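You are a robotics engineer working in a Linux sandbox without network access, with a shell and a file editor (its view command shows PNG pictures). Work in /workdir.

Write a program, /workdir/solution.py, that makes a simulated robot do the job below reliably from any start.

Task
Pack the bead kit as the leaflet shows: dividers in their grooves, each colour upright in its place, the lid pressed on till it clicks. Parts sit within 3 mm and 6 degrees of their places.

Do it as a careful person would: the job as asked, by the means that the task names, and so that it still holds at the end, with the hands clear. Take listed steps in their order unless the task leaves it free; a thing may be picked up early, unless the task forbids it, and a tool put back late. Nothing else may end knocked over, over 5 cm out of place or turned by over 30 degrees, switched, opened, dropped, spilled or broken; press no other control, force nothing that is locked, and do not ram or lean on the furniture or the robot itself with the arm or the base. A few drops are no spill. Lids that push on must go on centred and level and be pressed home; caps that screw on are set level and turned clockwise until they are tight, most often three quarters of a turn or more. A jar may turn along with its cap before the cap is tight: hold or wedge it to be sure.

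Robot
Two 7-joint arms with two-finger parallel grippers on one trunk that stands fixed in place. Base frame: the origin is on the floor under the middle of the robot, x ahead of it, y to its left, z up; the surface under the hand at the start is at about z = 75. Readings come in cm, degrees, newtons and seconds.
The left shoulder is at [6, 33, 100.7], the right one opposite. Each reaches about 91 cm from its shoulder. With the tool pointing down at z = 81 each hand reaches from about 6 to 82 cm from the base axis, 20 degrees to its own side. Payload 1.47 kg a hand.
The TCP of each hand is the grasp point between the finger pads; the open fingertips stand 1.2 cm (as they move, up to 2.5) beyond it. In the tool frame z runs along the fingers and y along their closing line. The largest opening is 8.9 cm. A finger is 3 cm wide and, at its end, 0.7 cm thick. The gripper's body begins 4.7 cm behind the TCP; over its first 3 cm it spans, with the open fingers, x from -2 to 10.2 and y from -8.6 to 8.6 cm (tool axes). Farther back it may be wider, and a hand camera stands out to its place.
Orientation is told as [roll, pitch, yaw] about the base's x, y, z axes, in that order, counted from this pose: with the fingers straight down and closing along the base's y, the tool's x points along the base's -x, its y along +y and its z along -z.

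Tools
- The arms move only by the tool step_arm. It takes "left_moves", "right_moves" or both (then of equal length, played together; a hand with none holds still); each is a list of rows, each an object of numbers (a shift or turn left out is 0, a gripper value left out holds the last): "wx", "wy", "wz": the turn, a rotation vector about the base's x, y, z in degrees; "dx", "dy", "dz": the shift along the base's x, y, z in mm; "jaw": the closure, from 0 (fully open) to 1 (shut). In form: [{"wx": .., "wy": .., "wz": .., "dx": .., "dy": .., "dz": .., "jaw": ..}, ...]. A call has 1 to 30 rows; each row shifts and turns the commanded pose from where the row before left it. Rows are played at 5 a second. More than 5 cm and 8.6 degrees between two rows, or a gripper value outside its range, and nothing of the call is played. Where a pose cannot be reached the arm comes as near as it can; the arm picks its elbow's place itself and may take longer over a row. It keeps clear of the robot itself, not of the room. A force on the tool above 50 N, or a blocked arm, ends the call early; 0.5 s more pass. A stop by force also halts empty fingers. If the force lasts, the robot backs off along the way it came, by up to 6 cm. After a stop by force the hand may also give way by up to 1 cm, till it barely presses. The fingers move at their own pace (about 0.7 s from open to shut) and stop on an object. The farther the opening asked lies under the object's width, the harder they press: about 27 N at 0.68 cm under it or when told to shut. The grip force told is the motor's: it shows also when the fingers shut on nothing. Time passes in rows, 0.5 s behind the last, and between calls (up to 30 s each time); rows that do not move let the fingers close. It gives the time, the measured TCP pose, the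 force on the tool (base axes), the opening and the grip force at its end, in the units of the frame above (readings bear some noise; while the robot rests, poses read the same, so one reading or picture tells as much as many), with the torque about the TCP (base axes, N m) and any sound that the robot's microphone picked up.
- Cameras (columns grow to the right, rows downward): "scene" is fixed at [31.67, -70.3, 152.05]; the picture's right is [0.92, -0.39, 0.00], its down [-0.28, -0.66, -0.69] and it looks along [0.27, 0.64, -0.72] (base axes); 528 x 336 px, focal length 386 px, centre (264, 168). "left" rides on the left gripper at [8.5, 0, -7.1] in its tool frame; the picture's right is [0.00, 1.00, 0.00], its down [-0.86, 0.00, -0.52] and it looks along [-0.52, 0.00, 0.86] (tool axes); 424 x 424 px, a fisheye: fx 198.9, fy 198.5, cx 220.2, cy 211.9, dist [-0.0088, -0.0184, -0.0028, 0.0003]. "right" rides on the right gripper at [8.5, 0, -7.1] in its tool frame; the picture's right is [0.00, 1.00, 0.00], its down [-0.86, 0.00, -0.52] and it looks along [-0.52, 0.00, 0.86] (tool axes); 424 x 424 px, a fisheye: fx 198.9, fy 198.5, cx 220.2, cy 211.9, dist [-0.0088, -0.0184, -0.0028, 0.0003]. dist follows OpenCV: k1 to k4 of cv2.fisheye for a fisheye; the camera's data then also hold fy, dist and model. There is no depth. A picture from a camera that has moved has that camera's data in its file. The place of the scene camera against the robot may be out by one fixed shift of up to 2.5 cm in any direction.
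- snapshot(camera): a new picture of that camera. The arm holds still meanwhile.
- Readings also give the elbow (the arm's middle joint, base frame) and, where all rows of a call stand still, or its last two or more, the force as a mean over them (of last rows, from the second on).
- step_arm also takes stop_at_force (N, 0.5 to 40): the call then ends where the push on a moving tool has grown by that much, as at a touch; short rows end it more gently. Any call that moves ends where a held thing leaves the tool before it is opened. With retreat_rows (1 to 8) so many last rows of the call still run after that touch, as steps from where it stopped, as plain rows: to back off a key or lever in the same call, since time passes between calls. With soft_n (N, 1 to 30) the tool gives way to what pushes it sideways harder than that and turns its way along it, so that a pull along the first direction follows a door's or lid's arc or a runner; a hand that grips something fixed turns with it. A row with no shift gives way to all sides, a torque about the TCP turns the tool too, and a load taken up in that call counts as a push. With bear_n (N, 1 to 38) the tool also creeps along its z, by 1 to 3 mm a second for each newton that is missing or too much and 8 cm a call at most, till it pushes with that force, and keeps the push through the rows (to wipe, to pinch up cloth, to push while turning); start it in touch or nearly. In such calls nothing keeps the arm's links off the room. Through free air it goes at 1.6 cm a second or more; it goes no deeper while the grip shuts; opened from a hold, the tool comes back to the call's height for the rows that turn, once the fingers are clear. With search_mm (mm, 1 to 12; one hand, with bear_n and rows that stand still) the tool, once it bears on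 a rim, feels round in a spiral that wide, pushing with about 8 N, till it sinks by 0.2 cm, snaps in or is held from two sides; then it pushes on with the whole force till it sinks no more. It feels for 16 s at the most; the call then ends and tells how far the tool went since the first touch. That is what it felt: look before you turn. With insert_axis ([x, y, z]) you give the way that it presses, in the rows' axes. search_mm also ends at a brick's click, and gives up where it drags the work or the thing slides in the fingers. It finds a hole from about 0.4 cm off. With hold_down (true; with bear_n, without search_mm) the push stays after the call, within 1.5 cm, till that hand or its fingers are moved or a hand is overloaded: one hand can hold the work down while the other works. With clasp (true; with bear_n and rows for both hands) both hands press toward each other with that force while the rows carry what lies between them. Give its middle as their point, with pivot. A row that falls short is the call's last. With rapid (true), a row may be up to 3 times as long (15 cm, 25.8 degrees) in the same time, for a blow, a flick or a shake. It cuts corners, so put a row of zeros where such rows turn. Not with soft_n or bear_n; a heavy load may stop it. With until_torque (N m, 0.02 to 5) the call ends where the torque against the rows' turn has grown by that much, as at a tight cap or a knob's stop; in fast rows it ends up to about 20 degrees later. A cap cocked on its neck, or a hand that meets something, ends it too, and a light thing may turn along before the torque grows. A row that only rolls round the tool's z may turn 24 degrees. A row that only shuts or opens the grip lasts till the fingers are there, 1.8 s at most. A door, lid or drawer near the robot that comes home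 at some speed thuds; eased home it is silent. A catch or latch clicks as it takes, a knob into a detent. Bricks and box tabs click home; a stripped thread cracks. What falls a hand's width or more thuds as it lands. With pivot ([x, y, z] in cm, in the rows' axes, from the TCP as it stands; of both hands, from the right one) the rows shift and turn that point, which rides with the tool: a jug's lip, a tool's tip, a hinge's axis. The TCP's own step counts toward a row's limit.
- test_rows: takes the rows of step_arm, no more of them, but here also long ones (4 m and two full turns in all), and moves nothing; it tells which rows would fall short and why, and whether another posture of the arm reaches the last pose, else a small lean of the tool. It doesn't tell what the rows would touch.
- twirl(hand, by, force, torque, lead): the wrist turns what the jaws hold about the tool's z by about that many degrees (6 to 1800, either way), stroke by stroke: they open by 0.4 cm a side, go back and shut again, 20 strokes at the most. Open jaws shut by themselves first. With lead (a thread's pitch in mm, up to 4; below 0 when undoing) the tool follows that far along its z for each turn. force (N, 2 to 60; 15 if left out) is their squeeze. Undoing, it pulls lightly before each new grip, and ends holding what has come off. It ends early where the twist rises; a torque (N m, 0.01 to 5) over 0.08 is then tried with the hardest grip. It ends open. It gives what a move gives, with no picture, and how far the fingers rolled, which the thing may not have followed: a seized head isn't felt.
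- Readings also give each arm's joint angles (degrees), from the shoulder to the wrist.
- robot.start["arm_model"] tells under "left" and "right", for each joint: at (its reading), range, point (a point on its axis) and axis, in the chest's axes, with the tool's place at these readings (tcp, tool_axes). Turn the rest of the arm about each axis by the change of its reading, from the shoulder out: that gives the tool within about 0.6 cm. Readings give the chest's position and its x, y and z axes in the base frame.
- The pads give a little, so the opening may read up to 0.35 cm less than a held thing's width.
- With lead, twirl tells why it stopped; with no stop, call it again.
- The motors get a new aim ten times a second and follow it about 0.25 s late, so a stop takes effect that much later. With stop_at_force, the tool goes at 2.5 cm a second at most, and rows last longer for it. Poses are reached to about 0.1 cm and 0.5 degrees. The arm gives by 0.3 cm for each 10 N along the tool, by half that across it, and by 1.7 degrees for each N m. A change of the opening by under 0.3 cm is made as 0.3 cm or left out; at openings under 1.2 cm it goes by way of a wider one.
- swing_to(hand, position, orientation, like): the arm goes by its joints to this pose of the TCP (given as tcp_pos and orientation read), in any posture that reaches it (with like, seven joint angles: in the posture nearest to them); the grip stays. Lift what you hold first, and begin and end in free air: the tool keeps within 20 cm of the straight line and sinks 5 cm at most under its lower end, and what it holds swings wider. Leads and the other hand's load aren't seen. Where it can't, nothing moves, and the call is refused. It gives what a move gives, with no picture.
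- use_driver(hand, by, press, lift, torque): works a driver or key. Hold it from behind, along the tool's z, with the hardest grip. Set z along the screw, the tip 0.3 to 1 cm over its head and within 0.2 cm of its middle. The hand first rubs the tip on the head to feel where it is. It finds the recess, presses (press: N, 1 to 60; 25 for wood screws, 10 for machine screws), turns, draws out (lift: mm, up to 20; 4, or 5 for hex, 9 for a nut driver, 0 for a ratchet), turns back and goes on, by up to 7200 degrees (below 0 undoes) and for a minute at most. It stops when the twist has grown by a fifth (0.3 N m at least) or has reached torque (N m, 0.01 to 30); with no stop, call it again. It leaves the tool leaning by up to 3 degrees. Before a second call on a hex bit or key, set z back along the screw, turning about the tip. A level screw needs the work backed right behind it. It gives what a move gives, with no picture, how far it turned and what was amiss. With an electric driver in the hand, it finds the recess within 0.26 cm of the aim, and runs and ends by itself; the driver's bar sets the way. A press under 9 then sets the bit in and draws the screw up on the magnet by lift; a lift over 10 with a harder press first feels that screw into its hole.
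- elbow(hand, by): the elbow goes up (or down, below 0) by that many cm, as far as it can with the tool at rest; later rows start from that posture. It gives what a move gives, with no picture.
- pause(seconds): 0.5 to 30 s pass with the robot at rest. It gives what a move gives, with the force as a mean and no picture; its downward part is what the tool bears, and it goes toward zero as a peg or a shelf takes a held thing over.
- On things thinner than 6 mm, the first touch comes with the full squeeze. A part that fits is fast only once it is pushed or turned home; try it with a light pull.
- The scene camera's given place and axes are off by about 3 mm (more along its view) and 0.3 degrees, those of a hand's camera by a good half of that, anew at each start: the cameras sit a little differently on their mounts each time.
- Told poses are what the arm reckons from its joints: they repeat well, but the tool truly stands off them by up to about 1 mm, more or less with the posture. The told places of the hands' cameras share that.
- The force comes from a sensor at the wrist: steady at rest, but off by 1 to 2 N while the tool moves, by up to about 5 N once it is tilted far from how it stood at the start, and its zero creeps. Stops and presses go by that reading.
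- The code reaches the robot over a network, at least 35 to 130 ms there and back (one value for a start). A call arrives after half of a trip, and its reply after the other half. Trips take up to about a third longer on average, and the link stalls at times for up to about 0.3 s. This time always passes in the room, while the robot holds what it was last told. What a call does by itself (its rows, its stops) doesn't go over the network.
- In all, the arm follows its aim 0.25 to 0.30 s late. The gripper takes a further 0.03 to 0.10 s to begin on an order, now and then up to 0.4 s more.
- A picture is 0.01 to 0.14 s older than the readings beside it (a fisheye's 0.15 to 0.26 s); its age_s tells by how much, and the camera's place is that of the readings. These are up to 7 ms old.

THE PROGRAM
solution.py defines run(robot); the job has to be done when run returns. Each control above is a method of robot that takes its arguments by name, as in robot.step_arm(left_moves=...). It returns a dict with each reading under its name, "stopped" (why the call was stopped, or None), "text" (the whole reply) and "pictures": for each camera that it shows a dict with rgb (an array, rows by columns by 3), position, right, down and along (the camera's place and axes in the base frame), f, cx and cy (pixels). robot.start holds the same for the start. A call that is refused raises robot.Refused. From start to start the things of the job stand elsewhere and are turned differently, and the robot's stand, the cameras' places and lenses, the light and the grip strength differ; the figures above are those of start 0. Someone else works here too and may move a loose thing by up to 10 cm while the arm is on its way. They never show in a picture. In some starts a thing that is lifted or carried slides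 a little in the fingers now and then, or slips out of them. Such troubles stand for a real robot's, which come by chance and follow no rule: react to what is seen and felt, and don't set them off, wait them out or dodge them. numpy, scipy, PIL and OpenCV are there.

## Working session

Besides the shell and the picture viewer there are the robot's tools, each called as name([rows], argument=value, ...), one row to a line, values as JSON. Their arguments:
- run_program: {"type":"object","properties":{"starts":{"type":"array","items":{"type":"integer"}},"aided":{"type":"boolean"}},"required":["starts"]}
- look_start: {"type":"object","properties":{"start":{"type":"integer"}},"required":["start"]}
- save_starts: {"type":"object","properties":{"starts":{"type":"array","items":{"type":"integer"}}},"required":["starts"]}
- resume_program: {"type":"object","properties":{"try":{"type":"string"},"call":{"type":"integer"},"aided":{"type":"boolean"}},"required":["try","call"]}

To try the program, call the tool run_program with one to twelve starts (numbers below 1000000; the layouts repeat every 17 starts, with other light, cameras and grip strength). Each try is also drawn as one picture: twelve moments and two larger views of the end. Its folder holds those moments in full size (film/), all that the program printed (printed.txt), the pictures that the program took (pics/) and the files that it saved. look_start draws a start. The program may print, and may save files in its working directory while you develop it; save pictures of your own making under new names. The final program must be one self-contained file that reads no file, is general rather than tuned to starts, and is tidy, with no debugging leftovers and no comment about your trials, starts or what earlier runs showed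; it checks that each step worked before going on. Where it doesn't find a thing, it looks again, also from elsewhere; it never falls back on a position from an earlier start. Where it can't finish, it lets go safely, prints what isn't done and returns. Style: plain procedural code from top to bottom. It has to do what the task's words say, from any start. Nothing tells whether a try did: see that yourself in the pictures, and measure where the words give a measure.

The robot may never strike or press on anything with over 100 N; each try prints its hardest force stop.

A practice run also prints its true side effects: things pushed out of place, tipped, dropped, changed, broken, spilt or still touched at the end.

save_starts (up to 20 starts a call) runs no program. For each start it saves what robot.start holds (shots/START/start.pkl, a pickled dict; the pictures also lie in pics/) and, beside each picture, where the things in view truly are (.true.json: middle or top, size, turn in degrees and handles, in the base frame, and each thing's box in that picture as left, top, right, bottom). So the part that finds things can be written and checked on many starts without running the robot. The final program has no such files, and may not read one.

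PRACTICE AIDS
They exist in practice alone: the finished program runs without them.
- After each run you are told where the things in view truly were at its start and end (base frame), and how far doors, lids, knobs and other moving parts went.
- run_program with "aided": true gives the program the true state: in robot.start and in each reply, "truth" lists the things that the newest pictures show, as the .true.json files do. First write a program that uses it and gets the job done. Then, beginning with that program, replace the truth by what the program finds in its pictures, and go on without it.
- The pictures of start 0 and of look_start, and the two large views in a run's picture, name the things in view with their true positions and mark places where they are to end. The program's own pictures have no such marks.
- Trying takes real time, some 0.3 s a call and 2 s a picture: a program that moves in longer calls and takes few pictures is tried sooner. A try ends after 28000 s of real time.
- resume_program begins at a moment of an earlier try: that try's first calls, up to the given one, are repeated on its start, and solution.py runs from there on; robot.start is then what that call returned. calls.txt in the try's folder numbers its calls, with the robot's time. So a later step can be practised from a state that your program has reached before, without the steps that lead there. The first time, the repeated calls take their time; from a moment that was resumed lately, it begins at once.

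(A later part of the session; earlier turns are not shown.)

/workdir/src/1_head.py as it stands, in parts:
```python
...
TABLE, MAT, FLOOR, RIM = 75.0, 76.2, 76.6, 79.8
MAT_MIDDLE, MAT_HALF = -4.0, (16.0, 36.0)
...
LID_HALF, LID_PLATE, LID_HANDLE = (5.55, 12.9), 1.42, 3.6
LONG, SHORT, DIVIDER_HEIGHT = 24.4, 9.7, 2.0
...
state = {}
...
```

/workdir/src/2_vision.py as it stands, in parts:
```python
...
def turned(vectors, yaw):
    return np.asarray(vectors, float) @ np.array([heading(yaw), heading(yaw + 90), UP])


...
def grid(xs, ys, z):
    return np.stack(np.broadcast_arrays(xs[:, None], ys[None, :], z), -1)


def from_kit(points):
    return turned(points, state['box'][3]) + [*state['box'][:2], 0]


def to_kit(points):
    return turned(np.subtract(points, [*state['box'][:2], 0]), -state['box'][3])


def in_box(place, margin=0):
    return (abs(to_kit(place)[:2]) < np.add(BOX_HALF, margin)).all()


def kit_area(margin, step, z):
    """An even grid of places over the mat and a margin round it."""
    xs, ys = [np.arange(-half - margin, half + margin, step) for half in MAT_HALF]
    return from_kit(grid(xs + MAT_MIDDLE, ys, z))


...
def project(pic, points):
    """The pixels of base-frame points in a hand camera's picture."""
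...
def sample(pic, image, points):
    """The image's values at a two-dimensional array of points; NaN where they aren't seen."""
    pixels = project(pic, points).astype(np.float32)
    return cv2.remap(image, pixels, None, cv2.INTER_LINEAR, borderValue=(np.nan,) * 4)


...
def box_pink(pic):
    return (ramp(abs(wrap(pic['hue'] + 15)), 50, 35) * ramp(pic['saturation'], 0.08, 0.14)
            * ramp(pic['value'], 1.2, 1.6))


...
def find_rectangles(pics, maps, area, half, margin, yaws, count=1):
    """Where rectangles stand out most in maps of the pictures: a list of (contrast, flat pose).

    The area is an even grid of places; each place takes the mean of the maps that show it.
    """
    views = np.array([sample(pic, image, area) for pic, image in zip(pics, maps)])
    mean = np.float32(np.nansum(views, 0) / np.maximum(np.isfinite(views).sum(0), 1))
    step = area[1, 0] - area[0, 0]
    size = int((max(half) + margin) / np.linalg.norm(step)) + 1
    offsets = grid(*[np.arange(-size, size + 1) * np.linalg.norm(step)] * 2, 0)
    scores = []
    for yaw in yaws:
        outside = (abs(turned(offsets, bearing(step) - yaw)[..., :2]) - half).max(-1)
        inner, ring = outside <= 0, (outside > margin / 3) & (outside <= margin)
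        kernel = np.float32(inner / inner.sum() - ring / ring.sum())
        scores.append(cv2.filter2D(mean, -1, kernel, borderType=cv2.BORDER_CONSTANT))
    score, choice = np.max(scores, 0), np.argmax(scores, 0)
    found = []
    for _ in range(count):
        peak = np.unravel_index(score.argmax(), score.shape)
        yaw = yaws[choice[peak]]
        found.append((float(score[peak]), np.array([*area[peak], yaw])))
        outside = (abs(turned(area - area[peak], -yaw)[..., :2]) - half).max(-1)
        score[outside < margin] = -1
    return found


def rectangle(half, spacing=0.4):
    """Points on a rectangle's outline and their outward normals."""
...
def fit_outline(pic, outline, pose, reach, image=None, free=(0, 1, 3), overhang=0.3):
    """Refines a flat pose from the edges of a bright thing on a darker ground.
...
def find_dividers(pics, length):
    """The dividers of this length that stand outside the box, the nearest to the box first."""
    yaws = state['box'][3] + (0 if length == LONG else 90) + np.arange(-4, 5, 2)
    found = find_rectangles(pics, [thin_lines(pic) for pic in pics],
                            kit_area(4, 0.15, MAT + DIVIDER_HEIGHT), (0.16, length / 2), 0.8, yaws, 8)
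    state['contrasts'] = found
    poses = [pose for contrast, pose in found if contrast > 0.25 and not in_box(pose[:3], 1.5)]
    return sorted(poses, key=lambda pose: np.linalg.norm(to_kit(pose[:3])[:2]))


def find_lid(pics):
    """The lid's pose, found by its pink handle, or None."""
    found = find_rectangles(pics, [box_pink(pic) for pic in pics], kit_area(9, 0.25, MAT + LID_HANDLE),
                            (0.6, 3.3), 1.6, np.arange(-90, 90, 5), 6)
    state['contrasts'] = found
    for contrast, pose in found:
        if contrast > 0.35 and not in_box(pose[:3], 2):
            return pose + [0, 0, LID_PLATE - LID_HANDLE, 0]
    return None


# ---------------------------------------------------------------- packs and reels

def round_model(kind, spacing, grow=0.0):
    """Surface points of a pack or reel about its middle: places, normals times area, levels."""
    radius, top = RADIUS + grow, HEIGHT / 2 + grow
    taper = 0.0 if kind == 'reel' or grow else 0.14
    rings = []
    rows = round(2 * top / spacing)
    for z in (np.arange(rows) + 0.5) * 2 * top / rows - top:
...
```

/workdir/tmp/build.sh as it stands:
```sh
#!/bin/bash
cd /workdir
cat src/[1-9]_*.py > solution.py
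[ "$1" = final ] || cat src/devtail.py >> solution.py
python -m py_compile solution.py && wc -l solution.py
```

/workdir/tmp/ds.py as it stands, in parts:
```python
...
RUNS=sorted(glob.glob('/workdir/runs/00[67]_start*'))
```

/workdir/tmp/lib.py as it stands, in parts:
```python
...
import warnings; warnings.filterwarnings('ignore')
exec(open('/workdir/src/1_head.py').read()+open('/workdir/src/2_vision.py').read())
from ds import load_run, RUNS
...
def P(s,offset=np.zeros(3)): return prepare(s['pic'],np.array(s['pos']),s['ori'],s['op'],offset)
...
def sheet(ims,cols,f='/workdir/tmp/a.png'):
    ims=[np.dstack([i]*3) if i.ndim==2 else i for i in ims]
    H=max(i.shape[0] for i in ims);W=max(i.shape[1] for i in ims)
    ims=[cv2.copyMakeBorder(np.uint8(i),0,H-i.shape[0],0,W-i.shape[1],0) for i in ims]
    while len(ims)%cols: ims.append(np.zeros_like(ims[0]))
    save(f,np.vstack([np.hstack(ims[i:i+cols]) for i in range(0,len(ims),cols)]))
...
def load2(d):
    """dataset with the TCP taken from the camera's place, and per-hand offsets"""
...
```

```bash
cd /workdir && cat src/4_job.py
```

```text
# ---------------------------------------------------------------- getting to know the scene

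def locate_box(pics):
    """Takes the box's rough pose from pictures. Tells whether it was found."""
    area = grid(np.arange(25, 95, 0.5), np.arange(-50, 50, 0.5), RIM - 1)
    [(contrast, pose)] = find_rectangles(pics, [box_pink(pic) for pic in pics], area, BOX_HALF, 3,
                                         np.arange(-90, 90, 2.5))
    if contrast > 0.55:
        state['box'] = pose + [0, 0, 1, 0]
    return contrast > 0.55


def measure_box(pic, reach=8):
    """Updates the box's pose, which has some play in its holder."""
    pose, quality = fit_outline(pic, rectangle(BOX_HALF), state['box'], reach)
    if quality < 0.6:
        raise Setback('the box is not where it was')
    state['box'] = pose


def calibrate(hand):
    for attempt in range(4):
        tips = from_kit([-3, 1.5 * attempt * SIDE[hand], RIM + 4])
        travel(hand, tool_pose(tips, state['box'][3]), opening=0)
        call('pause', seconds=0.5)
        pic, pose = look(hand), pose_of(hand)
        if attempt:
            locate_box([pic])
        state['box'] = fit_outline(pic, rectangle(BOX_HALF), state['box'], 16)[0]
        offset = camera_offset(pic, pose[:3], pose[3:], opening_of(hand))
        if offset is not None:
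            state['offset'][hand] = offset
            return
    raise Setback('the %s camera has no clear view of the box' % hand)


def survey(hand, shift=0):
    """Pictures of the hand's half of the mat from several places."""
    pics = []
    for x, y, z in ((-4, 4, 93), (4, 20, 93), (-10, 20, 93), (-5, 35, 94)):
        travel(hand, view_pose(hand, x + shift, SIDE[hand] * (y - abs(shift)), z), opening=0)
        pics.append(look(hand))
    state['views'][hand] = pics


def all_views():
    return [pic for pics in state['views'].values() for pic in pics]


def search(find):
    """What a finder finds in the survey pictures; if nothing, it surveys anew."""
    found = find(all_views()) if state['views'] else None
    for shift in (0, 5, -5):
        if found is not None:
            break
        for hand in sorted(SIDE, key=lambda hand: hand != state['busy']):
            survey(hand, shift)
        found = find(all_views())
    if found is None:
        raise Setback('it is nowhere to be seen')
    return found


def get_ready():
    start = state['reading']
    for hand in SIDE:
        state['aim'][hand] = pose_of(hand)
    pics = [prepare(start['pictures'][hand], pose_of(hand)[:3], pose_of(hand)[3:], opening_of(hand),
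                    np.zeros(3)) for hand in SIDE]
    for x, y in ((48, 18), (58, 24), (45, 30)):
        if locate_box(pics):
            break
        for hand in SIDE:
            move(hand, np.r_[x, SIDE[hand] * y, 102, state['aim'][hand][3:]])
        pics = [look(hand) for hand in SIDE]
    if 'box' not in state and not locate_box(pics):
        raise Setback('the box is nowhere to be seen')
    for hand in SIDE:
        park(hand)
    for hand in SIDE:
        calibrate(hand)
        survey(hand)
    pics = all_views()
    state['lid'] = find_lid(pics)
    state['racks'] = [(pose, length) for length in (LONG, SHORT) for pose in find_dividers(pics, length)]


# ---------------------------------------------------------------- dividers

def plan_divider(centre, line, groove, groove_line):
    """The hand, yaws, pitch and grip offset with which both rack and groove are in reach."""
    plans = []
    for hand in SIDE:
        yaw = wrist_yaw(hand, centre, line, 180)
        final = yaw + wrap(groove_line - yaw, 180)
        for pitch in (0, 10, -10, 15, -15, 20, -20, 25, -25):
            shift = 2.3 * np.sign(pitch)
            far = max(stretch(hand, place + shift * heading(way), way, pitch)
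                      for place, way in ((centre, yaw), (groove, final)))
            plans.append((20 * max(far - REACH, 0) + abs(pitch) + far / 100, hand, yaw, pitch, shift))
    return min(plans)[1:]


def feel_in(hand, goal, clear, allowed):
    """Lowers a held part to a pose; where it is held up, tries a little to each side.

    The part is clear of everything at that far above the pose, and in when it stops within the
    allowed height of it.
    """
    move(hand, raised(goal, clear + 1.2), 1.5, rest=0)
    for x, y in SEARCH:
        line_up(hand, raised(goal, clear) + np.r_[turned([x, y, 0], goal[5]), 0, 0, 0])
        lower(hand, goal[2] - 0.3)
        if pose_of(hand)[2] < goal[2] + allowed:
            return
        rise(hand, goal[2] + clear + 1.2)
    lower(hand, goal[2] - 0.3)


def divider_is_home(hand, groove, length):
    """Looks at a groove from the side, where a divider that stands too high seems shifted."""
    across = (0, 9 if groove[1] * SIDE[hand] < 0 else 8) if length == SHORT else (0, 0)
    pose = view_pose(hand, -2, groove[1] + SIDE[hand] * across[1], TRAVEL + 1)
    travel(hand, np.r_[pose[:5], state['box'][3]], opening=FULL_OPENING if length == LONG else 3)
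    pic = look(hand)
    measure_box(pic)
    home = np.r_[from_kit([*groove, FLOOR + DIVIDER_HEIGHT]), state['box'][3] + 90 * (length == SHORT)]
    points, normals = rectangle((0.1, length / 2 - 0.8))
    sides = normals[:, 1] == 0
    pose, quality = fit_outline(pic, (points[sides], normals[sides]), home, 4, pic['white'], overhang=99)
    miss = abs((pose - home)[:3] @ heading(home[3])) + abs(np.radians(pose[3] - home[3])) * length / 2
    return quality > 0.6 and miss < 0.35


def put_divider(groove, length):
    line = 90 * (length == LONG)
    pose = search(lambda pics: next((pose for pose in find_dividers(pics, length) if all(
        np.linalg.norm(pose[:2] - taken[:2]) > 1.5 for taken in state['taken'])), None))
    hand, yaw, pitch, shift = plan_divider(pose[:3], pose[3] + 90, from_kit([*groove, 0]),
                                           state['box'][3] + line)
    depth = 1.15 - 1.5 * abs(np.sin(np.radians(pitch)))
    for _ in range(3):
        travel(hand, tool_pose(pose[:3] + shift * heading(yaw) + 2.5 * UP, yaw, pitch), opening=1.8)
        pic, rough = look(hand), pose
        pose, quality = fit_outline(pic, rectangle((0.1, length / 2)), pose, 10, pic['white'])
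        if quality < 0.6:
            raise Setback('the divider is not where it was')
        yaw += wrap(pose[3] + 90 - yaw, 180)
        if np.linalg.norm(pose[:2] - rough[:2]) < 0.5:
            break
    goal = tool_pose(pose[:3] + shift * heading(yaw) - depth * UP, yaw, pitch)
    line_up(hand, raised(goal, 1.5))
    lower(hand, goal[2], 4, 0.6)
    grip(hand, pose[:3], 0.1, 0.5)

    yaw += wrap(state['box'][3] + line - yaw, 180)
    top = FLOOR + DIVIDER_HEIGHT
    hover = carrying_pose(hand, from_kit([*groove, RIM + DIVIDER_HEIGHT + 1.7]), yaw, pitch)
    rise(hand, hover[2], 1.0)
    move(hand, hover, 2.0, rest=2)
    measure_box(look(hand))
    yaw += wrap(state['box'][3] + line - yaw, 180)
    feel_in(hand, carrying_pose(hand, from_kit([*groove, top]), yaw, pitch), RIM - FLOOR + 0.4, 1.5)
    release(hand, 1.5)
    if not divider_is_home(hand, groove, length):
        raise Setback('the divider is not down in its grooves')
    state['taken'].append(pose)


# ---------------------------------------------------------------- packs and reels

def cell_of(index):
    return from_kit([CELL * (0.5 - index // 5), CELL * (2 - index % 5), FLOOR + HEIGHT / 2])


def note_rounds(pics):
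    """Notes the packs and reels that are still to be packed, leaving out false finds."""
    packed = [cell_of(index) for index in range(state['packed'])]
    state['loose'] = []
    for kind in dict.fromkeys(LEAFLET[state['packed']:]):
        for thing in find_rounds(pics, kind):
            known = packed + state['false'] + [other['centre'] for other in state['loose']]
            wanted = sum(other['kind'] == kind for other in state['loose']) < (4 if kind == 'reel' else 1)
            if (wanted and thing['quality'] > (0.25 if kind == 'reel' else 0.4)
                    and all(np.linalg.norm(thing['centre'][:2] - place[:2]) > 2.4 for place in known)):
                state['loose'].append(thing)


def choose_round(index, pics=None):
    """The loose thing for a cell; of two reels, the one on the cell's side."""
    if pics is not None:
        note_rounds(pics)
    side = np.sign(to_kit(cell_of(index))[1])
    things = [thing for thing in state['loose'] if thing['kind'] == LEAFLET[index]]
    return max(things, default=None,
               key=lambda thing: thing['quality'] + 0.2 * side * np.sign(to_kit(thing['centre'])[1]))


def clearance(places, thing, low=False):
    """How far each place is from the box, the lid's handle and the other loose things.

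    With low, also from the lid's plate and the racks.
    """
    blocks = [(state['box'], BOX_HALF)]
    if state['lid'] is not None:
        blocks.append((state['lid'], LID_HALF if low else (0.6, 3.3)))
    if low:
        blocks += [(pose, (0.7, length / 2)) for pose, length in state['racks']]
    gaps = [np.linalg.norm(np.maximum(abs(turned(places - pose[:3], -pose[3])[..., :2]) - half, 0), axis=-1)
            for pose, half in blocks]
    gaps += [np.linalg.norm((places - other['centre'])[..., :2], axis=-1) - RADIUS
             for other in state['loose'] if other is not thing]
    return np.min(gaps, 0)


def free_spot(hand, thing, hands):
    """A clear place on the hand's half of the mat that these hands all reach."""
    spots = grid(np.arange(-16, 8.0), SIDE[hand] * np.arange(16, 29.0), MAT).reshape(-1, 3)
    places = from_kit(spots)
    strain = [sum(max(abs(stretch(one, place) - 51) - 15, 0) for one in hands) for place in places]
    score = np.minimum(clearance(places, thing, True), 5.5) - strain - 0.03 * abs(spots[:, 1])
    return places[score.argmax()]


def plan_grasp(hand, thing):
    """The pose in which to grip a pack or reel."""
    centre, tilt = thing['centre'], thing['tilt']
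    inward = -90 * SIDE[hand] + state['box'][3]
    if tilt >= 90 and thing.get('laid'):
        yaw = wrist_yaw(hand, centre, thing['yaw'] + 180 if tilt == 90 else inward + 180)
        tips = centre + 0.4 * axis_of(tilt, thing['yaw']) + 0.5 * tool_axes([0, -25, yaw])[2]
        return tool_pose(tips, yaw, -25)
    if tilt % 180:
        yaws = wrist_yaw(hand, centre, thing['yaw'], 180) + SIDE[hand] * np.array([0, 180])
        tips = centre - (0.8 if tilt > 45 else 0.0) * UP
    else:
        yaws = azimuth(hand, centre) + SIDE[hand] * np.arange(20, 200, 10)
        if in_box(centre):
            yaws = state['box'][3] + SIDE[hand] * np.array([0, 90])
        tips = centre + (HEIGHT / 2 - 0.9) * UP
    fingers = grid(np.array([-1.5, 0, 1.5]), np.array([-3.3, -2.6, 2.6, 3.3]), 0)
    plans = []
    for yaw in yaws:
        room = min(clearance(centre + turned(fingers, yaw), thing).min(), 1.2)
        camera = to_kit(centre - 10 * heading(yaw))[0]
        wound = SIDE[hand] * (yaw - azimuth(hand, centre))
        for pitch in (0, -10, 10, -20, 20):
            cost = (abs(pitch) / 30 - room + abs(wound - 35) / 300 + max(10 - wound, 0) / 10
                    + max(camera - 14, 0) / 3 + max(stretch(hand, centre, yaw, pitch) - REACH, 0))
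            plans.append((cost, yaw, pitch))
    _, yaw, pitch = min(plans)
    return tool_pose(tips, yaw, pitch)


def pick_round(hand, thing):
    """Looks at a thing from the side and from just above, updates its pose, and grips it."""
    for _ in range(4):
        goal = plan_grasp(hand, thing)
        above = goal.copy()
        above[:3] -= 4.2 * tool_axes(goal[3:])[2]
        easy = from_kit([-6, SIDE[hand] * 14, 0])
        aside = min((thing['centre'] + side * 12 * heading(goal[5] + 90) for side in (1, -1)),
                    key=lambda place: np.linalg.norm((place - easy)[:2]))
        aside = view_pose(hand, *to_kit(aside)[:2], TRAVEL)
        travel(hand, np.r_[aside[:5], goal[5]], opening=4.6)
        pics = [look(hand)]
        travel(hand, above)
        pics.append(look(hand))
        seen = fit_round(pics, thing['kind'], thing['centre'])
        latest = fit_round(pics[1:], thing['kind'], seen['centre'], 0.4)
        if min(seen['quality'], latest['quality']) < (0.35 if thing['kind'] == 'reel' else 0.5):
            state['loose'].remove(thing)
            raise Setback('it is not where it was')
        thing.update(seen)
        better = plan_grasp(hand, thing)
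        if np.linalg.norm((better - goal)[:3]) < 1.2 and np.linalg.norm((better - goal)[3:]) < 25:
            break
    else:
        raise Setback('it does not keep still')
    near = better.copy()
    near[:3] -= 2.6 * tool_axes(better[3:])[2]
    move(hand, near, 1.0, rest=0)
    state['aim'][hand][:2] = pose_of(hand)[:2]
    play(hand, better, 0.6, stop_at_force=5)
    if pose_of(hand)[2] > better[2] + 0.55:
        raise Setback('the fingers are held up')
    grip(hand, thing['centre'], 2.6, 3.6)
    rise(hand, TRAVEL - 1)


def set_aside(hand, thing, hands):
    """Sets the held thing down on a free place: upright if it can, else ready to be stood up."""
    _, _, _, _, pitch, yaw = state['aim'][hand]
    lean = thing['tilt'] * (1 if heading(thing['yaw']) @ heading(yaw) > 0 else -1)
    place, outward = free_spot(hand, thing, hands), state['box'][3] + 90 * SIDE[hand]
    if thing.get('laid') and thing['tilt'] >= 90:
        place, yaw, pitch, tilt = thing['centre'], outward, 52, thing['tilt'] - 90
        way = outward + 180
    elif thing['tilt'] >= 58:
        yaw = wrist_yaw(hand, place, outward + 180 * (lean > 0))
        tilt, way = max(thing['tilt'], 90), outward + 180
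    else:
        yaw = outward if lean else azimuth(hand, place) + 35 * SIDE[hand]
        pitch, tilt, way = np.clip(pitch - lean, -25, 50), 0, 0
    centre = np.r_[place[:2], MAT + RADIUS]
    goal = carrying_pose(hand, centre, yaw, pitch)
    move(hand, raised(goal, max(TRAVEL - 1 - goal[2], 5)), 2.0, rest=0)
    move(hand, raised(goal, 1.8), 1.5, rest=0)
    lower(hand, goal[2] - 1.2)
    thing.update(centre=centre, tilt=tilt, yaw=way, laid=True)
    release(hand, 4.8)
    back = state['aim'][hand].copy()
    back[:3] += 2 * UP - 2 * tool_axes(back[3:])[2]
    move(hand, back, 1.0, rest=0)


def misplacement(hand, index):
    """How far the thing in a cell stands from its middle, or None if it isn't upright in it."""
    pic = look(hand)
    measure_box(pic)
    seen = fit_round([pic], LEAFLET[index], cell_of(index))
    if seen['tilt'] or seen['quality'] < 0.35:
        return None
    return seen['centre'] - cell_of(index)


def put_in_cell(hand, thing, index):
    pitch = state['aim'][hand][4]
    hover = carrying_pose(hand, cell_of(index), state['box'][3], pitch)
    move(hand, raised(hover, TRAVEL - 0.5 - hover[2]), 2.5, rest=2)
    measure_box(look(hand))
    goal = carrying_pose(hand, cell_of(index), state['box'][3], pitch)
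    move(hand, raised(goal, 2.4), 1.5, rest=0)
    line_up(hand, raised(goal, 1.0))
    lower(hand, goal[2] - 0.3)
    thing['centre'] = cell_of(index)
    release(hand, state['width'] + 0.38)
    for _ in range(4):
        rise(hand, TRAVEL, 1.0)
        call('pause', seconds=0.5)
        miss = misplacement(hand, index)
        if miss is None:
            raise Setback('it does not stand in its cell')
        if np.linalg.norm(miss) < 0.18:
            return
        top = cell_of(index) + miss + HEIGHT / 2 * UP
        move(hand, tool_pose(top + 1.2 * UP, state['box'][3]), 1.5, opening=0)
        lower(hand, top[2] + TIP - 0.4, 2, 0.2)
        play(hand, state['aim'][hand] - np.r_[miss[:2], 0.03, 0, 0, 0], 0.1)
    raise Setback('it is off the middle of its cell')


def put_round(index):
    if state['stale']:
        state['views'].clear()
    thing = choose_round(index)
    if thing is None or state['stale']:
        thing = search(lambda pics: choose_round(index, pics))
    for _ in range(6):
        cell = cell_of(index)
        able = [hand for hand in SIDE if max(stretch(hand, cell), stretch(hand, thing['centre'])) < REACH + 0.5]
        hand = nearer_hand(thing['centre'])
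        if thing['tilt'] == 0 and able and hand not in able:
            hand = able[0]
        pick_round(hand, thing)
        if thing['tilt'] == 0 and hand in able and abs(state['aim'][hand][4]) < 1:
            put_in_cell(hand, thing, index)
            state['loose'].remove(thing)
            state['packed'] += 1
            return
        set_aside(hand, thing, {hand, nearer_hand(cell)})
    raise Setback('it will not stand up')


# ---------------------------------------------------------------- lid

def put_lid():
    pose = search(find_lid)
    hand = nearer_hand(state['box'])
    handle = (LID_HANDLE - LID_PLATE) * UP
    for height in (8, 2):
        yaw = wrist_yaw(hand, pose, pose[3] + 90, 180)
        travel(hand, tool_pose(pose[:3] + handle + height * UP, yaw), opening=4)
        pose, quality = fit_outline(look(hand), rectangle(LID_HALF), pose, 10)
        if quality < 0.5:
            raise Setback('the lid is not where it was')
    yaw = wrist_yaw(hand, pose, pose[3] + 90, 180)
    goal = tool_pose(pose[:3] + handle - 1.6 * UP, yaw)
    line_up(hand, raised(goal, 1.8))
    lower(hand, goal[2], 4, 0.6)
    grip(hand, pose[:3], 0.9, 1.5)

    yaw = wrist_yaw(hand, state['box'], state['box'][3] + 90, 180)
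    goal = carrying_pose(hand, from_kit([0, 0, RIM + 0.3]), yaw, 0)
    rise(hand, goal[2] + 3, 1.0)
    move(hand, raised(goal, 3), 1.5)
    feel_in(hand, carrying_pose(hand, from_kit([0, 0, RIM + 0.3]), yaw, 0), 1.6, 0.6)
    release(hand, 3)
    press_lid(hand)


def press_lid(hand):
    top = RIM + 0.3 + LID_HANDLE - LID_PLATE + TIP
    rise(hand, top + 1.2)
    set_opening(hand, 0)
    if not lower(hand, top - 0.6, 4) or pose_of(hand)[2] > top + 0.35:
        raise Setback('the lid does not sit level on the box')
    for force in (12, 20, 26, 32, 38, 38):
        play(hand, state['aim'][hand], 1.0, rest=8, bear_n=force)
        if 'snap' in state['reading']['text']:
            rise(hand, TRAVEL + 4)
            return
    raise Setback('the lid does not click')


# ---------------------------------------------------------------- the job

def attempt(what, step, *arguments):
    """Does a step, with fresh looks after each setback. Tells whether it got done."""
    state['stale'] = False
    for _ in range(6):
        try:
            step(*arguments)
            return True
        except Setback as setback:
            print('%s: %s.' % (what, setback))
            state['stale'] = True
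            state['views'].clear()
            if state['busy']:
                let_go(state['busy'])
    return False


def run(robot):
    state.clear()
    state.update(robot=robot, reading=robot.start, aim={}, views={}, busy=None, held=None, taken=[],
                 offset={hand: np.zeros(3) for hand in SIDE}, packed=0, loose=[], false=[])
    steps = [('looking round', get_ready), ('long divider', put_divider, (0, 0), LONG)]
    steps += [('short divider %d' % (n + 1), put_divider, (0, CELL * (1.5 - n)), SHORT) for n in range(4)]
    steps += [('cell %d (%s)' % (n + 1, kind), put_round, n) for n, kind in enumerate(LEAFLET)]
    steps += [('lid', put_lid)]
    for done, step in enumerate(steps):
        if not attempt(*step):
            print('Not done:', ', '.join(step[0] for step in steps[done:]))
            break
    else:
        print('The kit is packed and its lid has clicked.')
    if state['busy']:
        park(state['busy'])
```

```bash
cd /workdir && cat tmp/t13.py tmp/t12.py tmp/ds.py tmp/show.py tmp/mont.py tmp/lay.py; ls runs; ls shots/0 shots/0/pics
```

```text
from lib import *
np.set_printoptions(suppress=True,linewidth=200,precision=1)
for d in RUNS:
    sn,off=load2(d)
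    pics=[P(s,off[s['cam']] if off[s['cam']] is not None else np.zeros(3)) for s in sn if s['tag'] in('survey','box') and s['cam']!='scene']
    pics=pics[:3]+pics[6:9]
    for L in (LONG,SHORT):
        r=find_dividers(pics,L); print(d[-8:],L,[(round(c,2),to_kit(p[:3])[:2].round(1).tolist()) for c,p in state['contrasts'][:3 if L==LONG else 6]])
    r=find_lid(pics); print('   lid',[(round(c,2),to_kit(p[:3])[:2].round(1).tolist(),int(p[3])) for c,p in state['contrasts'][:4]])
from lib import *
import time
np.set_printoptions(suppress=True,linewidth=200)
for d in RUNS:
    sn,off=load2(d)
    T={tuple(t['centre']):t for s in sn[:17] for t in s['truth'] if 'pack' in t['name'] or 'reel' in t['name']}
    pics=[P(s,off[s['cam']] if off[s['cam']] is not None else np.zeros(3)) for s in sn if s['tag']=='survey' and s['cam']!='scene']
    t0=time.time(); print(d)
    for kind in dict.fromkeys(LEAFLET):
        F=find_rounds(pics,kind); out=''
        for r in F[:4 if kind=='reel' else 2]:
            t=min(T.values(),key=lambda t:np.linalg.norm(r['centre']-t['centre'])); e=np.linalg.norm(r['centre']-t['centre'])
            out+=' | q%.2f g%.1f '%(r['quality'],r['gain'])+('e%.1f %d/%d'%(e,r['tilt'],t['tilt']) if e<2 else str(to_kit(r['centre']).round()))
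        print('  ',kind[:3],out)
    print('   %.1fs'%(time.time()-t0))
import pickle, glob, numpy as np
def load_run(d): 
    sn=pickle.load(open(d+'/snaps.pkl','rb'))
    for i,s in enumerate(sn): s['id']='%s#%d'%(d.split('/')[-1],i)
    return sn
RUNS=sorted(glob.glob('/workdir/runs/00[67]_start*'))
import sys; sys.path.insert(0,'/workdir/tmp')
from ds import *; from cam import *
# usage: show.py run out scale cols idx...
sn=load_run('/workdir/runs/'+sys.argv[1]); sc=float(sys.argv[3]); cols=int(sys.argv[4])
ims=[]
for i in sys.argv[5:]:
    s=sn[int(i)]; im=cv2.resize(s['pic']['rgb'],None,fx=sc,fy=sc,interpolation=cv2.INTER_CUBIC)
    cv2.putText(im,'%s %s %s'%(i,s['tag'],s['cam']),(2,14),0,0.5,(255,255,0),1); ims.append(im)
H=max(i.shape[0] for i in ims);W=max(i.shape[1] for i in ims)
ims=[cv2.copyMakeBorder(i,0,H-i.shape[0],0,W-i.shape[1],0) for i in ims]
while len(ims)%cols: ims.append(np.zeros_like(ims[0]))
save(sys.argv[2],np.vstack([np.hstack(ims[i:i+cols]) for i in range(0,len(ims),cols)]))
import cv2,sys,numpy as np
# usage: mont.py out scale cols files...
out,sc,cols=sys.argv[1],float(sys.argv[2]),int(sys.argv[3])
ims=[cv2.resize(cv2.imread(f),None,fx=sc,fy=sc,interpolation=cv2.INTER_CUBIC) for f in sys.argv[4:]]
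for im,f in zip(ims,sys.argv[4:]): cv2.putText(im,f.split('/')[-1],(2,14),0,0.5,(0,255,255),1)
H=max(i.shape[0] for i in ims);W=max(i.shape[1] for i in ims)
ims=[cv2.copyMakeBorder(i,0,H-i.shape[0],0,W-i.shape[1],0) for i in ims]
while len(ims)%cols: ims.append(np.zeros_like(ims[0]))
cv2.imwrite(out,np.vstack([np.hstack(ims[i:i+cols]) for i in range(0,len(ims),cols)]))
import json
def things(i):
    th={}
    for c in ['scene','left','right']:
        for t in json.load(open(f'/workdir/shots/{i}/pics/000_{c}.true.json'))['things']:
            th[(t['name'],tuple(t['centre']))]=t
    return list(th.values())
def XY(i):
    return [t for t in things(i) if t['name']=='long divider'][0]['centre'][:2]
002_start1
003_start1
004_start1
005_start1
006_start1
007_start0
007_start11
007_start14
007_start15
007_start4
007_start5
007_start8
shots/0:
pics
start.pkl

shots/0/pics:
000_left.json
000_left.png
000_left.true.json
000_right.json
000_right.png
000_right.true.json
000_scene.json
000_scene.png
000_scene.true.json
```

View /workdir/start0/pics/000_scene.png

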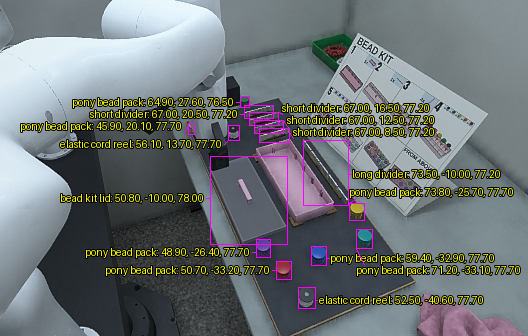

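```bash
cd /workdir && python - <<'E'
import re
p='src/2_vision.py'; s=open(p).read()
s=s.replace("""        outside = (abs(turned(area - area[peak], -yaw)[..., :2]) - half).max(-1)
        score[outside < margin] = -1
""","""        outside = abs(turned(area - area[peak], -yaw)[..., :2]) - half
        score[(outside < np.maximum(half, margin)).all(-1)] = -1
""")
s=s.replace("kit_area(4, 0.15, MAT + DIVIDER_HEIGHT)","kit_area(1.5, 0.15, MAT + DIVIDER_HEIGHT)")
s=s.replace("if contrast > 0.25 and not in_box(pose[:3], 1.5)]","if contrast > 0.33 and not in_box(pose[:3], 1.5)]")
s=s.replace("""kit_area(9, 0.25, MAT + LID_HANDLE),
                            (0.6, 3.3), 1.6, np.arange(-90, 90, 5), 6)""","""kit_area(6, 0.25, MAT + LID_HANDLE),
                            (0.6, 3.3), 1.6, np.arange(-90, 90, 5), 10)""")
s=s.replace("""        if contrast > 0.35 and not in_box(pose[:3], 2):
            return pose + [0, 0, LID_PLATE - LID_HANDLE, 0]
    return None""","""        if contrast > 0.35 and not in_box(pose[:3], 2):
            pose[2] = MAT + LID_PLATE
            pose, quality = max((fit_outline(pic, rectangle(LID_HALF), pose, 10) for pic in pics),
                                key=lambda fit: fit[1])
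            if quality > 0.6:
                return pose
    return None""")
open(p,'w').write(s)
E
cd tmp && sed -i "s/print('   lid',/print('   lid',None if r is None else to_kit(r[:3]),/" t13.py && python t13.py; cd ..; tmp/build.sh
```

```text
6_start1 24.4 [(0.71, [9.5, -0.0]), (0.15, [-20.8, 0.1]), (0.14, [-16.3, 24.7])]
6_start1 9.7 [(0.81, [3.1, 18.3]), (0.81, [3.1, 22.3]), (0.74, [3.1, 26.4]), (0.72, [2.9, 30.4]), (0.18, [-12.4, 12.7]), (0.17, [-1.0, -13.1])]
   lid [-15.9   0.2  77.6] [(0.68, [8.5, -41.0], -85), (0.64, [1.5, -11.8], -90), (0.59, [-12.8, 0.0], -5), (0.55, [4.2, -9.2], 0)]
7_start0 24.4 [(0.52, [9.7, 0.1]), (0.12, [-20.8, -0.0]), (0.1, [10.1, -29.0])]
7_start0 9.7 [(0.68, [3.1, 30.3]), (0.53, [3.1, 18.4]), (0.5, [3.1, 26.4]), (0.47, [3.1, 22.3]), (0.19, [-14.0, 12.9]), (0.13, [3.5, 28.9])]
   lid None [(0.93, [-13.0, 0.2], 0), (0.55, [8.7, -39.8], 55), (0.52, [2.0, 12.0], 85), (0.52, [2.0, -11.8], -85)]
_start11 24.4 [(0.67, [9.5, -0.0]), (0.07, [-17.8, 36.9]), (0.07, [-17.0, 24.7])]
_start11 9.7 [(0.84, [3.1, 22.5]), (0.81, [2.9, 30.4]), (0.79, [3.1, 26.4]), (0.68, [3.1, 18.4]), (0.21, [7.1, 34.6]), (0.16, [-14.0, 12.9])]
   lid [-16.4  -0.2  77.6] [(0.92, [-16.2, 0.0], 0), (0.59, [8.5, -41.0], 80), (0.56, [17.5, 3.2], -5), (0.56, [10.8, 32.5], -60)]
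_start14 24.4 [(0.76, [9.5, -0.0]), (0.14, [-15.7, 23.8]), (0.13, [10.9, -23.1])]
_start14 9.7 [(0.81, [3.1, 18.3]), (0.77, [3.1, 30.4]), (0.72, [3.1, 22.3]), (0.63, [3.1, 26.4]), (0.17, [-13.6, -12.8]), (0.16, [2.6, 28.5])]
   lid [-15.4  -0.   77.6] [(0.94, [-13.0, 0.0], 0), (0.65, [8.7, -41.0], -85), (0.56, [2.0, -12.0], -90), (0.55, [-11.0, 26.8], 20)]
_start15 24.4 [(0.73, [9.4, 0.1]), (0.13, [-21.1, -0.2]), (0.1, [-18.4, 22.6])]
_start15 9.7 [(0.76, [2.9, 18.4]), (0.72, [2.9, 30.4]), (0.71, [2.9, 22.5]), (0.54, [2.9, 26.4]), (0.2, [2.8, 28.8]), (0.18, [-14.2, 12.7])]
   lid None [(0.94, [-13.2, 0.0], 0), (0.62, [9.7, -39.8], 50), (0.56, [1.7, -12.0], -85), (0.54, [4.5, 9.2], 0)]
7_start4 24.4 [(0.74, [9.5, -0.2]), (0.18, [-20.6, 0.6]), (0.14, [-15.8, 33.6])]
7_start4 9.7 [(0.8, [2.9, 30.4]), (0.79, [2.9, 22.5]), (0.76, [2.9, 18.4]), (0.75, [2.9, 26.4]), (0.23, [-12.4, -12.8]), (0.2, [3.1, 28.9])]
   lid None [(0.95, [-13.0, 0.0], 0), (0.76, [9.2, -41.2], -85), (0.57, [8.7, -39.0], -45), (0.55, [1.7, -12.0], -90)]
7_start5 24.4 [(0.47, [9.4, 0.1]), (0.17, [-20.6, -3.9]), (0.1, [-16.0, 22.8])]
7_start5 9.7 [(0.85, [3.1, 30.4]), (0.84, [3.1, 18.4]), (0.82, [3.1, 26.4]), (0.78, [3.1, 22.3]), (0.21, [-12.5, 12.7]), (0.14, [6.7, 34.6])]
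   lid [-15.5   0.1  77.6] [(0.92, [-13.0, 0.2], 0), (0.6, [9.2, -39.8], 50), (0.52, [5.7, -39.8], -50), (0.51, [4.3, 9.2], 0)]
7_start8 24.4 [(0.61, [9.4, 0.1]), (0.15, [-20.8, 0.3]), (0.1, [10.3, -25.7])]
7_start8 9.7 [(0.84, [3.1, 30.4]), (0.83, [3.1, 22.5]), (0.79, [3.1, 26.4]), (0.72, [2.9, 18.4]), (0.2, [-12.7, 12.7]), (0.11, [-1.0, -13.1])]
   lid [-15.9   0.1  77.6] [(0.81, [-13.0, 0.2], -5), (0.61, [8.7, -40.8], 80), (0.53, [4.3, 9.2], 0), (0.52, [1.7, -11.8], -85)]
1111 solution.py
```

```bash
cd /workdir/tmp && cat > t14.py <<'E'
from lib import *
np.set_printoptions(suppress=True,linewidth=200,precision=1)
ims=[]
for d in RUNS[:3]:
    sn,off=load2(d)
    pics=[P(s,off[s['cam']] if off[s['cam']] is not None else np.zeros(3)) for s in sn if s['tag'] in('survey','box') and s['cam']!='scene']
    pics=pics[:3]+pics[6:9]
    pose=np.r_[from_kit([-13.2 if '11' not in d else -16.5,0,MAT+LID_PLATE]),0]
    for pic in pics:
        p,q=fit_outline(pic,rectangle(LID_HALF),pose,10); print(d[-8:],to_kit(pic['position']),to_kit(p[:3]),q)
        im=pic['rgb'].copy()
        for px in project(pic,pose[:3]+rectangle(LID_HALF)[0]): cv2.circle(im,tuple(np.int32(px)),1,(0,255,0))
        ims.append(im)
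sheet(ims[:6],3)
E
python t14.py
```

```text
6_start1 [-11.2  30.5 104.4] [-13.2   0.   77.6] 0.0
6_start1 [ -9.9  17.5 104.4] [-13.2  -0.   77.6] 0.0
6_start1 [ 0.1 -5.7 99.4] [-15.6  -0.   77.6] 0.7333333333333333
6_start1 [-11.4 -30.7 104. ] [-13.2   0.   77.6] 0.0
6_start1 [ -9.9 -17.8 104.1] [-13.2  -0.   77.6] 0.0
6_start1 [-0.3  5.5 99.1] [-13.3   0.2  77.6] 0.13114754098360656
7_start0 [-21.3  30.7 104.1] [-13.2   0.   77.6] 0.0
7_start0 [ -9.9  17.8 104.1] [-13.2  -0.   77.6] 0.0
7_start0 [-0.1 -5.5 99.2] [-15.7  -0.2  77.6] 0.7931034482758621
7_start0 [-21.4 -30.6 104. ] [-12.8  -0.   77.6] 0.0
7_start0 [-10.  -17.6 104. ] [-13.4  -0.   77.6] 0.0
7_start0 [-0.2  5.6 99. ] [-13.2   0.4  77.6] 0.0
_start11 [-21.1  30.5 104. ] [-16.6   0.   77.6] 0.0
_start11 [ -9.8  17.5 104.1] [-17.   -0.   77.6] 0.0
_start11 [ 0.2 -5.7 99.1] [-16.4  -0.2  77.6] 0.896551724137931
_start11 [-21.2 -30.5 104. ] [-16.3   0.   77.6] 0.0
_start11 [ -9.9 -17.6 104.1] [-17.    0.   77.6] 0.0
_start11 [-0.1  5.6 99.1] [-16.5   0.1  77.6] 0.7307692307692307
```

View /workdir/tmp/a.png

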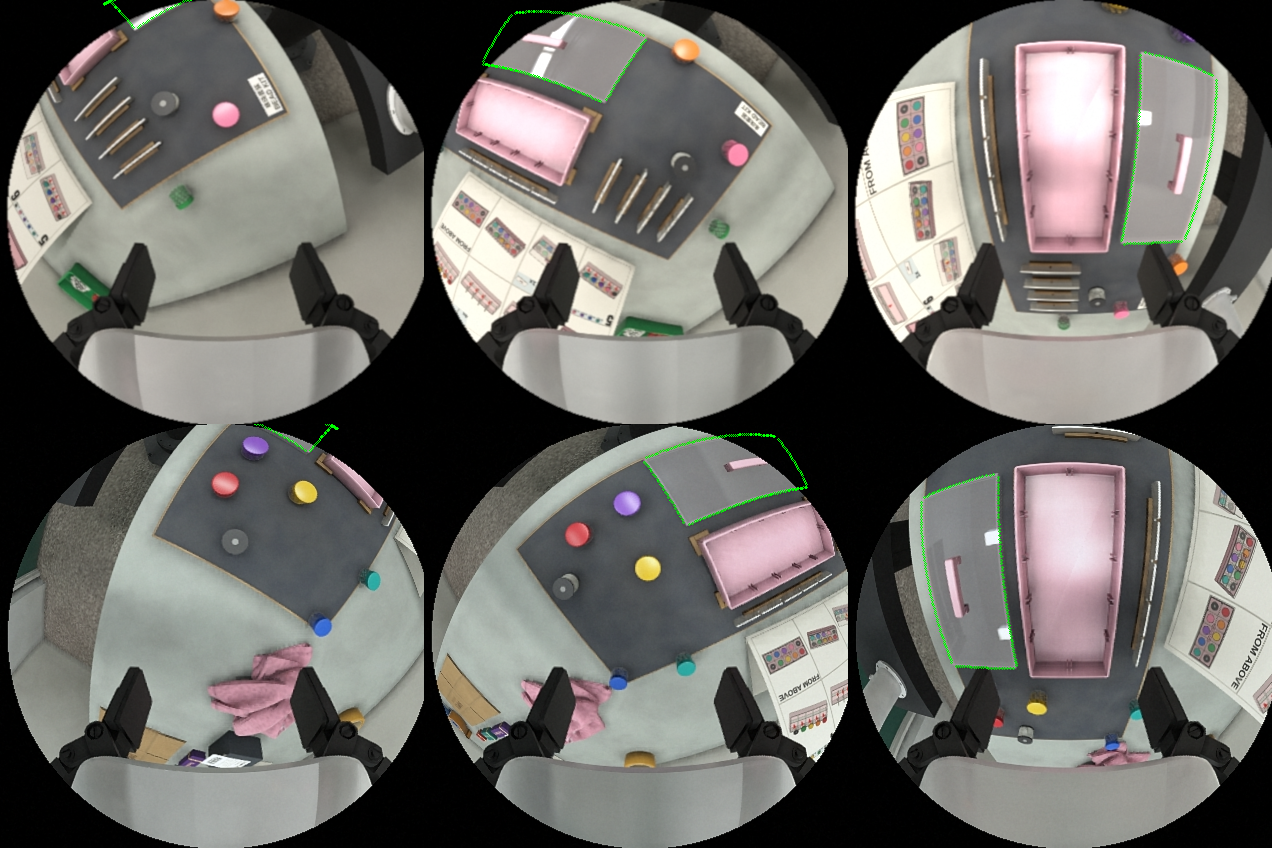

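```bash
cd /workdir && python - <<'E'
p='src/2_vision.py'; s=open(p).read()
a=s.index('def find_lid(pics):'); b=s.index('# ---------------------------------------------------------------- packs and reels')
s=s[:a]+'''def find_lid(pics):
    """The lid's pose, found by the pink handle on its grey plate, or None."""
    area = kit_area(6, 0.25, MAT + LID_HANDLE)
    handles = find_rectangles(pics, [box_pink(pic) for pic in pics], area, (0.6, 3.3), 1.6,
                              np.arange(-90, 90, 5), 10)
    plate = grid(*[np.linspace(1 - half, half - 1, 15) for half in LID_HALF], 0)
    state['contrasts'] = []
    for contrast, pose in handles:
        pose[2] = MAT + LID_PLATE
        points = pose[:3] + turned(plate, pose[3])
        shades = np.array([sample(pic, pic['white'], points) for pic in pics])
        grey = ((shades > 1.15) & (shades < 2.1)).sum() / (np.isfinite(shades).sum() + 1)
        state['contrasts'].append((contrast, np.r_[pose[:3], 100*grey]))
        if contrast > 0.35 and grey > 0.65 and not in_box(pose[:3], 2):
            return pose
    return None


'''+s[b:]
open(p,'w').write(s)
E
cd tmp && sed -i 's/        if contrast > 0.35 and grey > 0.65 and/        if 0 and contrast > 0.35 and grey > 0.65 and/' ../src/2_vision.py && sed -i "s/\[:4\]\])/[:7]])/" t13.py && python t13.py | grep lid; sed -i 's/if 0 and contrast/if contrast/' ../src/2_vision.py;  cd ..; tmp/build.sh
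```

```text
   lid None [(0.68, [8.5, -41.0], 85), (0.64, [1.5, -11.8], 38), (0.59, [-12.8, 0.0], 91), (0.55, [4.2, -9.2], 23), (0.53, [4.5, 9.2], 28), (0.52, [1.8, 11.8], 39), (0.51, [-4.5, 9.2], 30)]
   lid None [(0.93, [-13.0, 0.2], 92), (0.55, [8.7, -39.8], 74), (0.52, [2.0, 12.0], 38), (0.52, [2.0, -11.8], 32), (0.52, [4.5, 9.5], 28), (0.5, [4.5, -9.2], 24), (0.48, [-17.7, 29.2], 33)]
   lid None [(0.92, [-16.2, 0.0], 89), (0.59, [8.5, -41.0], 84), (0.56, [17.5, 3.2], 54), (0.56, [10.8, 32.5], 17), (0.53, [4.5, 9.2], 27), (0.53, [4.5, -9.2], 24), (0.52, [7.2, -38.5], 75)]
   lid None [(0.94, [-13.0, 0.0], 91), (0.65, [8.7, -41.0], 68), (0.56, [2.0, -12.0], 29), (0.55, [-11.0, 26.8], 17), (0.53, [10.2, -38.5], 49), (0.53, [4.7, -9.2], 22), (0.53, [4.8, 9.2], 25)]
   lid None [(0.94, [-13.2, 0.0], 93), (0.62, [9.7, -39.8], 61), (0.56, [1.7, -12.0], 35), (0.54, [4.5, 9.2], 27), (0.53, [4.5, -9.2], 24), (0.52, [1.8, 12.0], 31), (0.51, [-9.5, 18.5], 19)]
   lid None [(0.95, [-13.0, 0.0], 93), (0.76, [9.2, -41.2], 62), (0.57, [8.7, -39.0], 65), (0.55, [1.7, -12.0], 31), (0.51, [4.5, 9.2], 25), (0.5, [4.5, -9.5], 21), (0.49, [-12.0, 22.5], 12)]
   lid None [(0.92, [-13.0, 0.2], 92), (0.6, [9.2, -39.8], 53), (0.52, [5.7, -39.8], 56), (0.51, [4.3, 9.2], 26), (0.5, [1.8, 12.0], 37), (0.49, [4.2, -9.2], 24), (0.49, [1.7, -11.5], 37)]
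   lid None [(0.81, [-13.0, 0.2], 91), (0.61, [8.7, -40.8], 64), (0.53, [4.3, 9.2], 27), (0.52, [1.7, -11.8], 35), (0.51, [4.2, -9.2], 26), (0.5, [1.8, 12.0], 37), (0.49, [7.2, -34.5], 54)]
1114 solution.py
```

```bash
cd /workdir && python - <<'E'
p='src/2_vision.py'; s=open(p).read()
s=s.replace("""        if contrast > 0.35 and grey > 0.65 and not in_box(pose[:3], 2):
""","""        on_mat = abs(to_kit(pose[:3])[1]) < MAT_HALF[1] - LID_HALF[0]
        if contrast > 0.35 and grey > 0.7 and on_mat and not in_box(pose[:3], 2):
""")
open(p,'w').write(s)
E
tmp/build.sh
```

```text
1115 solution.py
```

run_program(starts=[2], aided=true)

```text
start 2: the program crashed; ended at 23 s after 18 calls; force stops 0; side effects: none; picture: runs/008_start2/film.png
truly, at the start (base frame, cm): long divider middle [63.5, 5.0, 77.2], turned -90.0 degrees; short divider middle [57.0, 23.5, 77.2], turned 0.0 degrees; short divider middle [57.0, 27.5, 77.2], turned 0.0 degrees; short divider middle [57.0, 31.5, 77.2], turned 0.0 degrees; short divider middle [57.0, 35.5, 77.2], turned 0.0 degrees; pony bead pack middle [60.4, -29.1, 77.7], turned 115.0 degrees; pony bead pack middle [35.8, 32.1, 77.7], turned 103.0 degrees; pony bead pack middle [57.2, -14.2, 77.7], turned 144.0 degrees; pony bead pack middle [36.5, 22.5, 77.7], turned -74.0 degrees; elastic cord reel middle [41.6, -26.8, 77.7], turned -21.0 degrees; elastic cord reel middle [55.8, 40.0, 77.7], turned -115.0 degrees; pony bead pack middle [64.6, 40.8, 77.7], turned 89.0 degrees; pony bead pack middle [40.2, -13.4, 77.7], turned 108.0 degrees; pony bead pack middle [52.1, -24.4, 77.7], turned 10.0 degrees; pony bead pack middle [65.1, -20.2, 77.7], turned -131.0 degrees; bead kit lid middle [40.8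, 5.0, 78.0], turned -90.0 degrees
truly, at the end (base frame, cm): long divider middle [63.5, 5.0, 77.2], turned -90.0 degrees; short divider middle [57.0, 23.5, 77.2], turned 0.0 degrees; short divider middle [57.0, 27.5, 77.2], turned 0.0 degrees; short divider middle [57.0, 31.5, 77.2], turned 0.0 degrees; short divider middle [57.0, 35.5, 77.2], turned 0.0 degrees; pony bead pack middle [60.4, -29.1, 77.7], turned 115.0 degrees; pony bead pack middle [35.8, 32.1, 77.7], turned 103.0 degrees; pony bead pack middle [57.2, -14.2, 77.7], turned 144.0 degrees; pony bead pack middle [36.5, 22.5, 77.7], turned -74.0 degrees; elastic cord reel middle [41.6, -26.8, 77.7], turned -21.0 degrees; elastic cord reel middle [55.8, 40.0, 77.7], turned -115.0 degrees; pony bead pack middle [64.6, 40.8, 77.7], turned 89.0 degrees; pony bead pack middle [40.2, -13.4, 77.7], turned 108.0 degrees; pony bead pack middle [52.1, -24.4, 77.7], turned 10.0 degrees; pony bead pack middle [65.1, -20.2, 77.7], turned -131.0 degrees; bead kit lid middle [40.8, 5.0, 78.0], turned -90.0 degrees
looking round: the left camera has no clear view of the box.
elbow 37.1 time 23 pics 4
Traceback (most recent call last):
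  File "solution.py", line 1111, in run
    try: _run(_Proxy(robot))
         ~~~~^^^^^^^^^^^^^^^
  File "solution.py", line 1043, in run
    if not attempt(*step):
           ~~~~~~~^^^^^^^
  File "solution.py", line 1023, in attempt
    step(*arguments)
    ~~~~^^^^^^^^^^^^
  File "solution.py", line 668, in get_ready
    pics = [prepare(start['pictures'][hand], pose_of(hand)[:3], pose_of(hand)[3:], opening_of(hand),
                    ~~~~~~~~~~~~~~~~~^^^^^^
KeyError: 'left'
```

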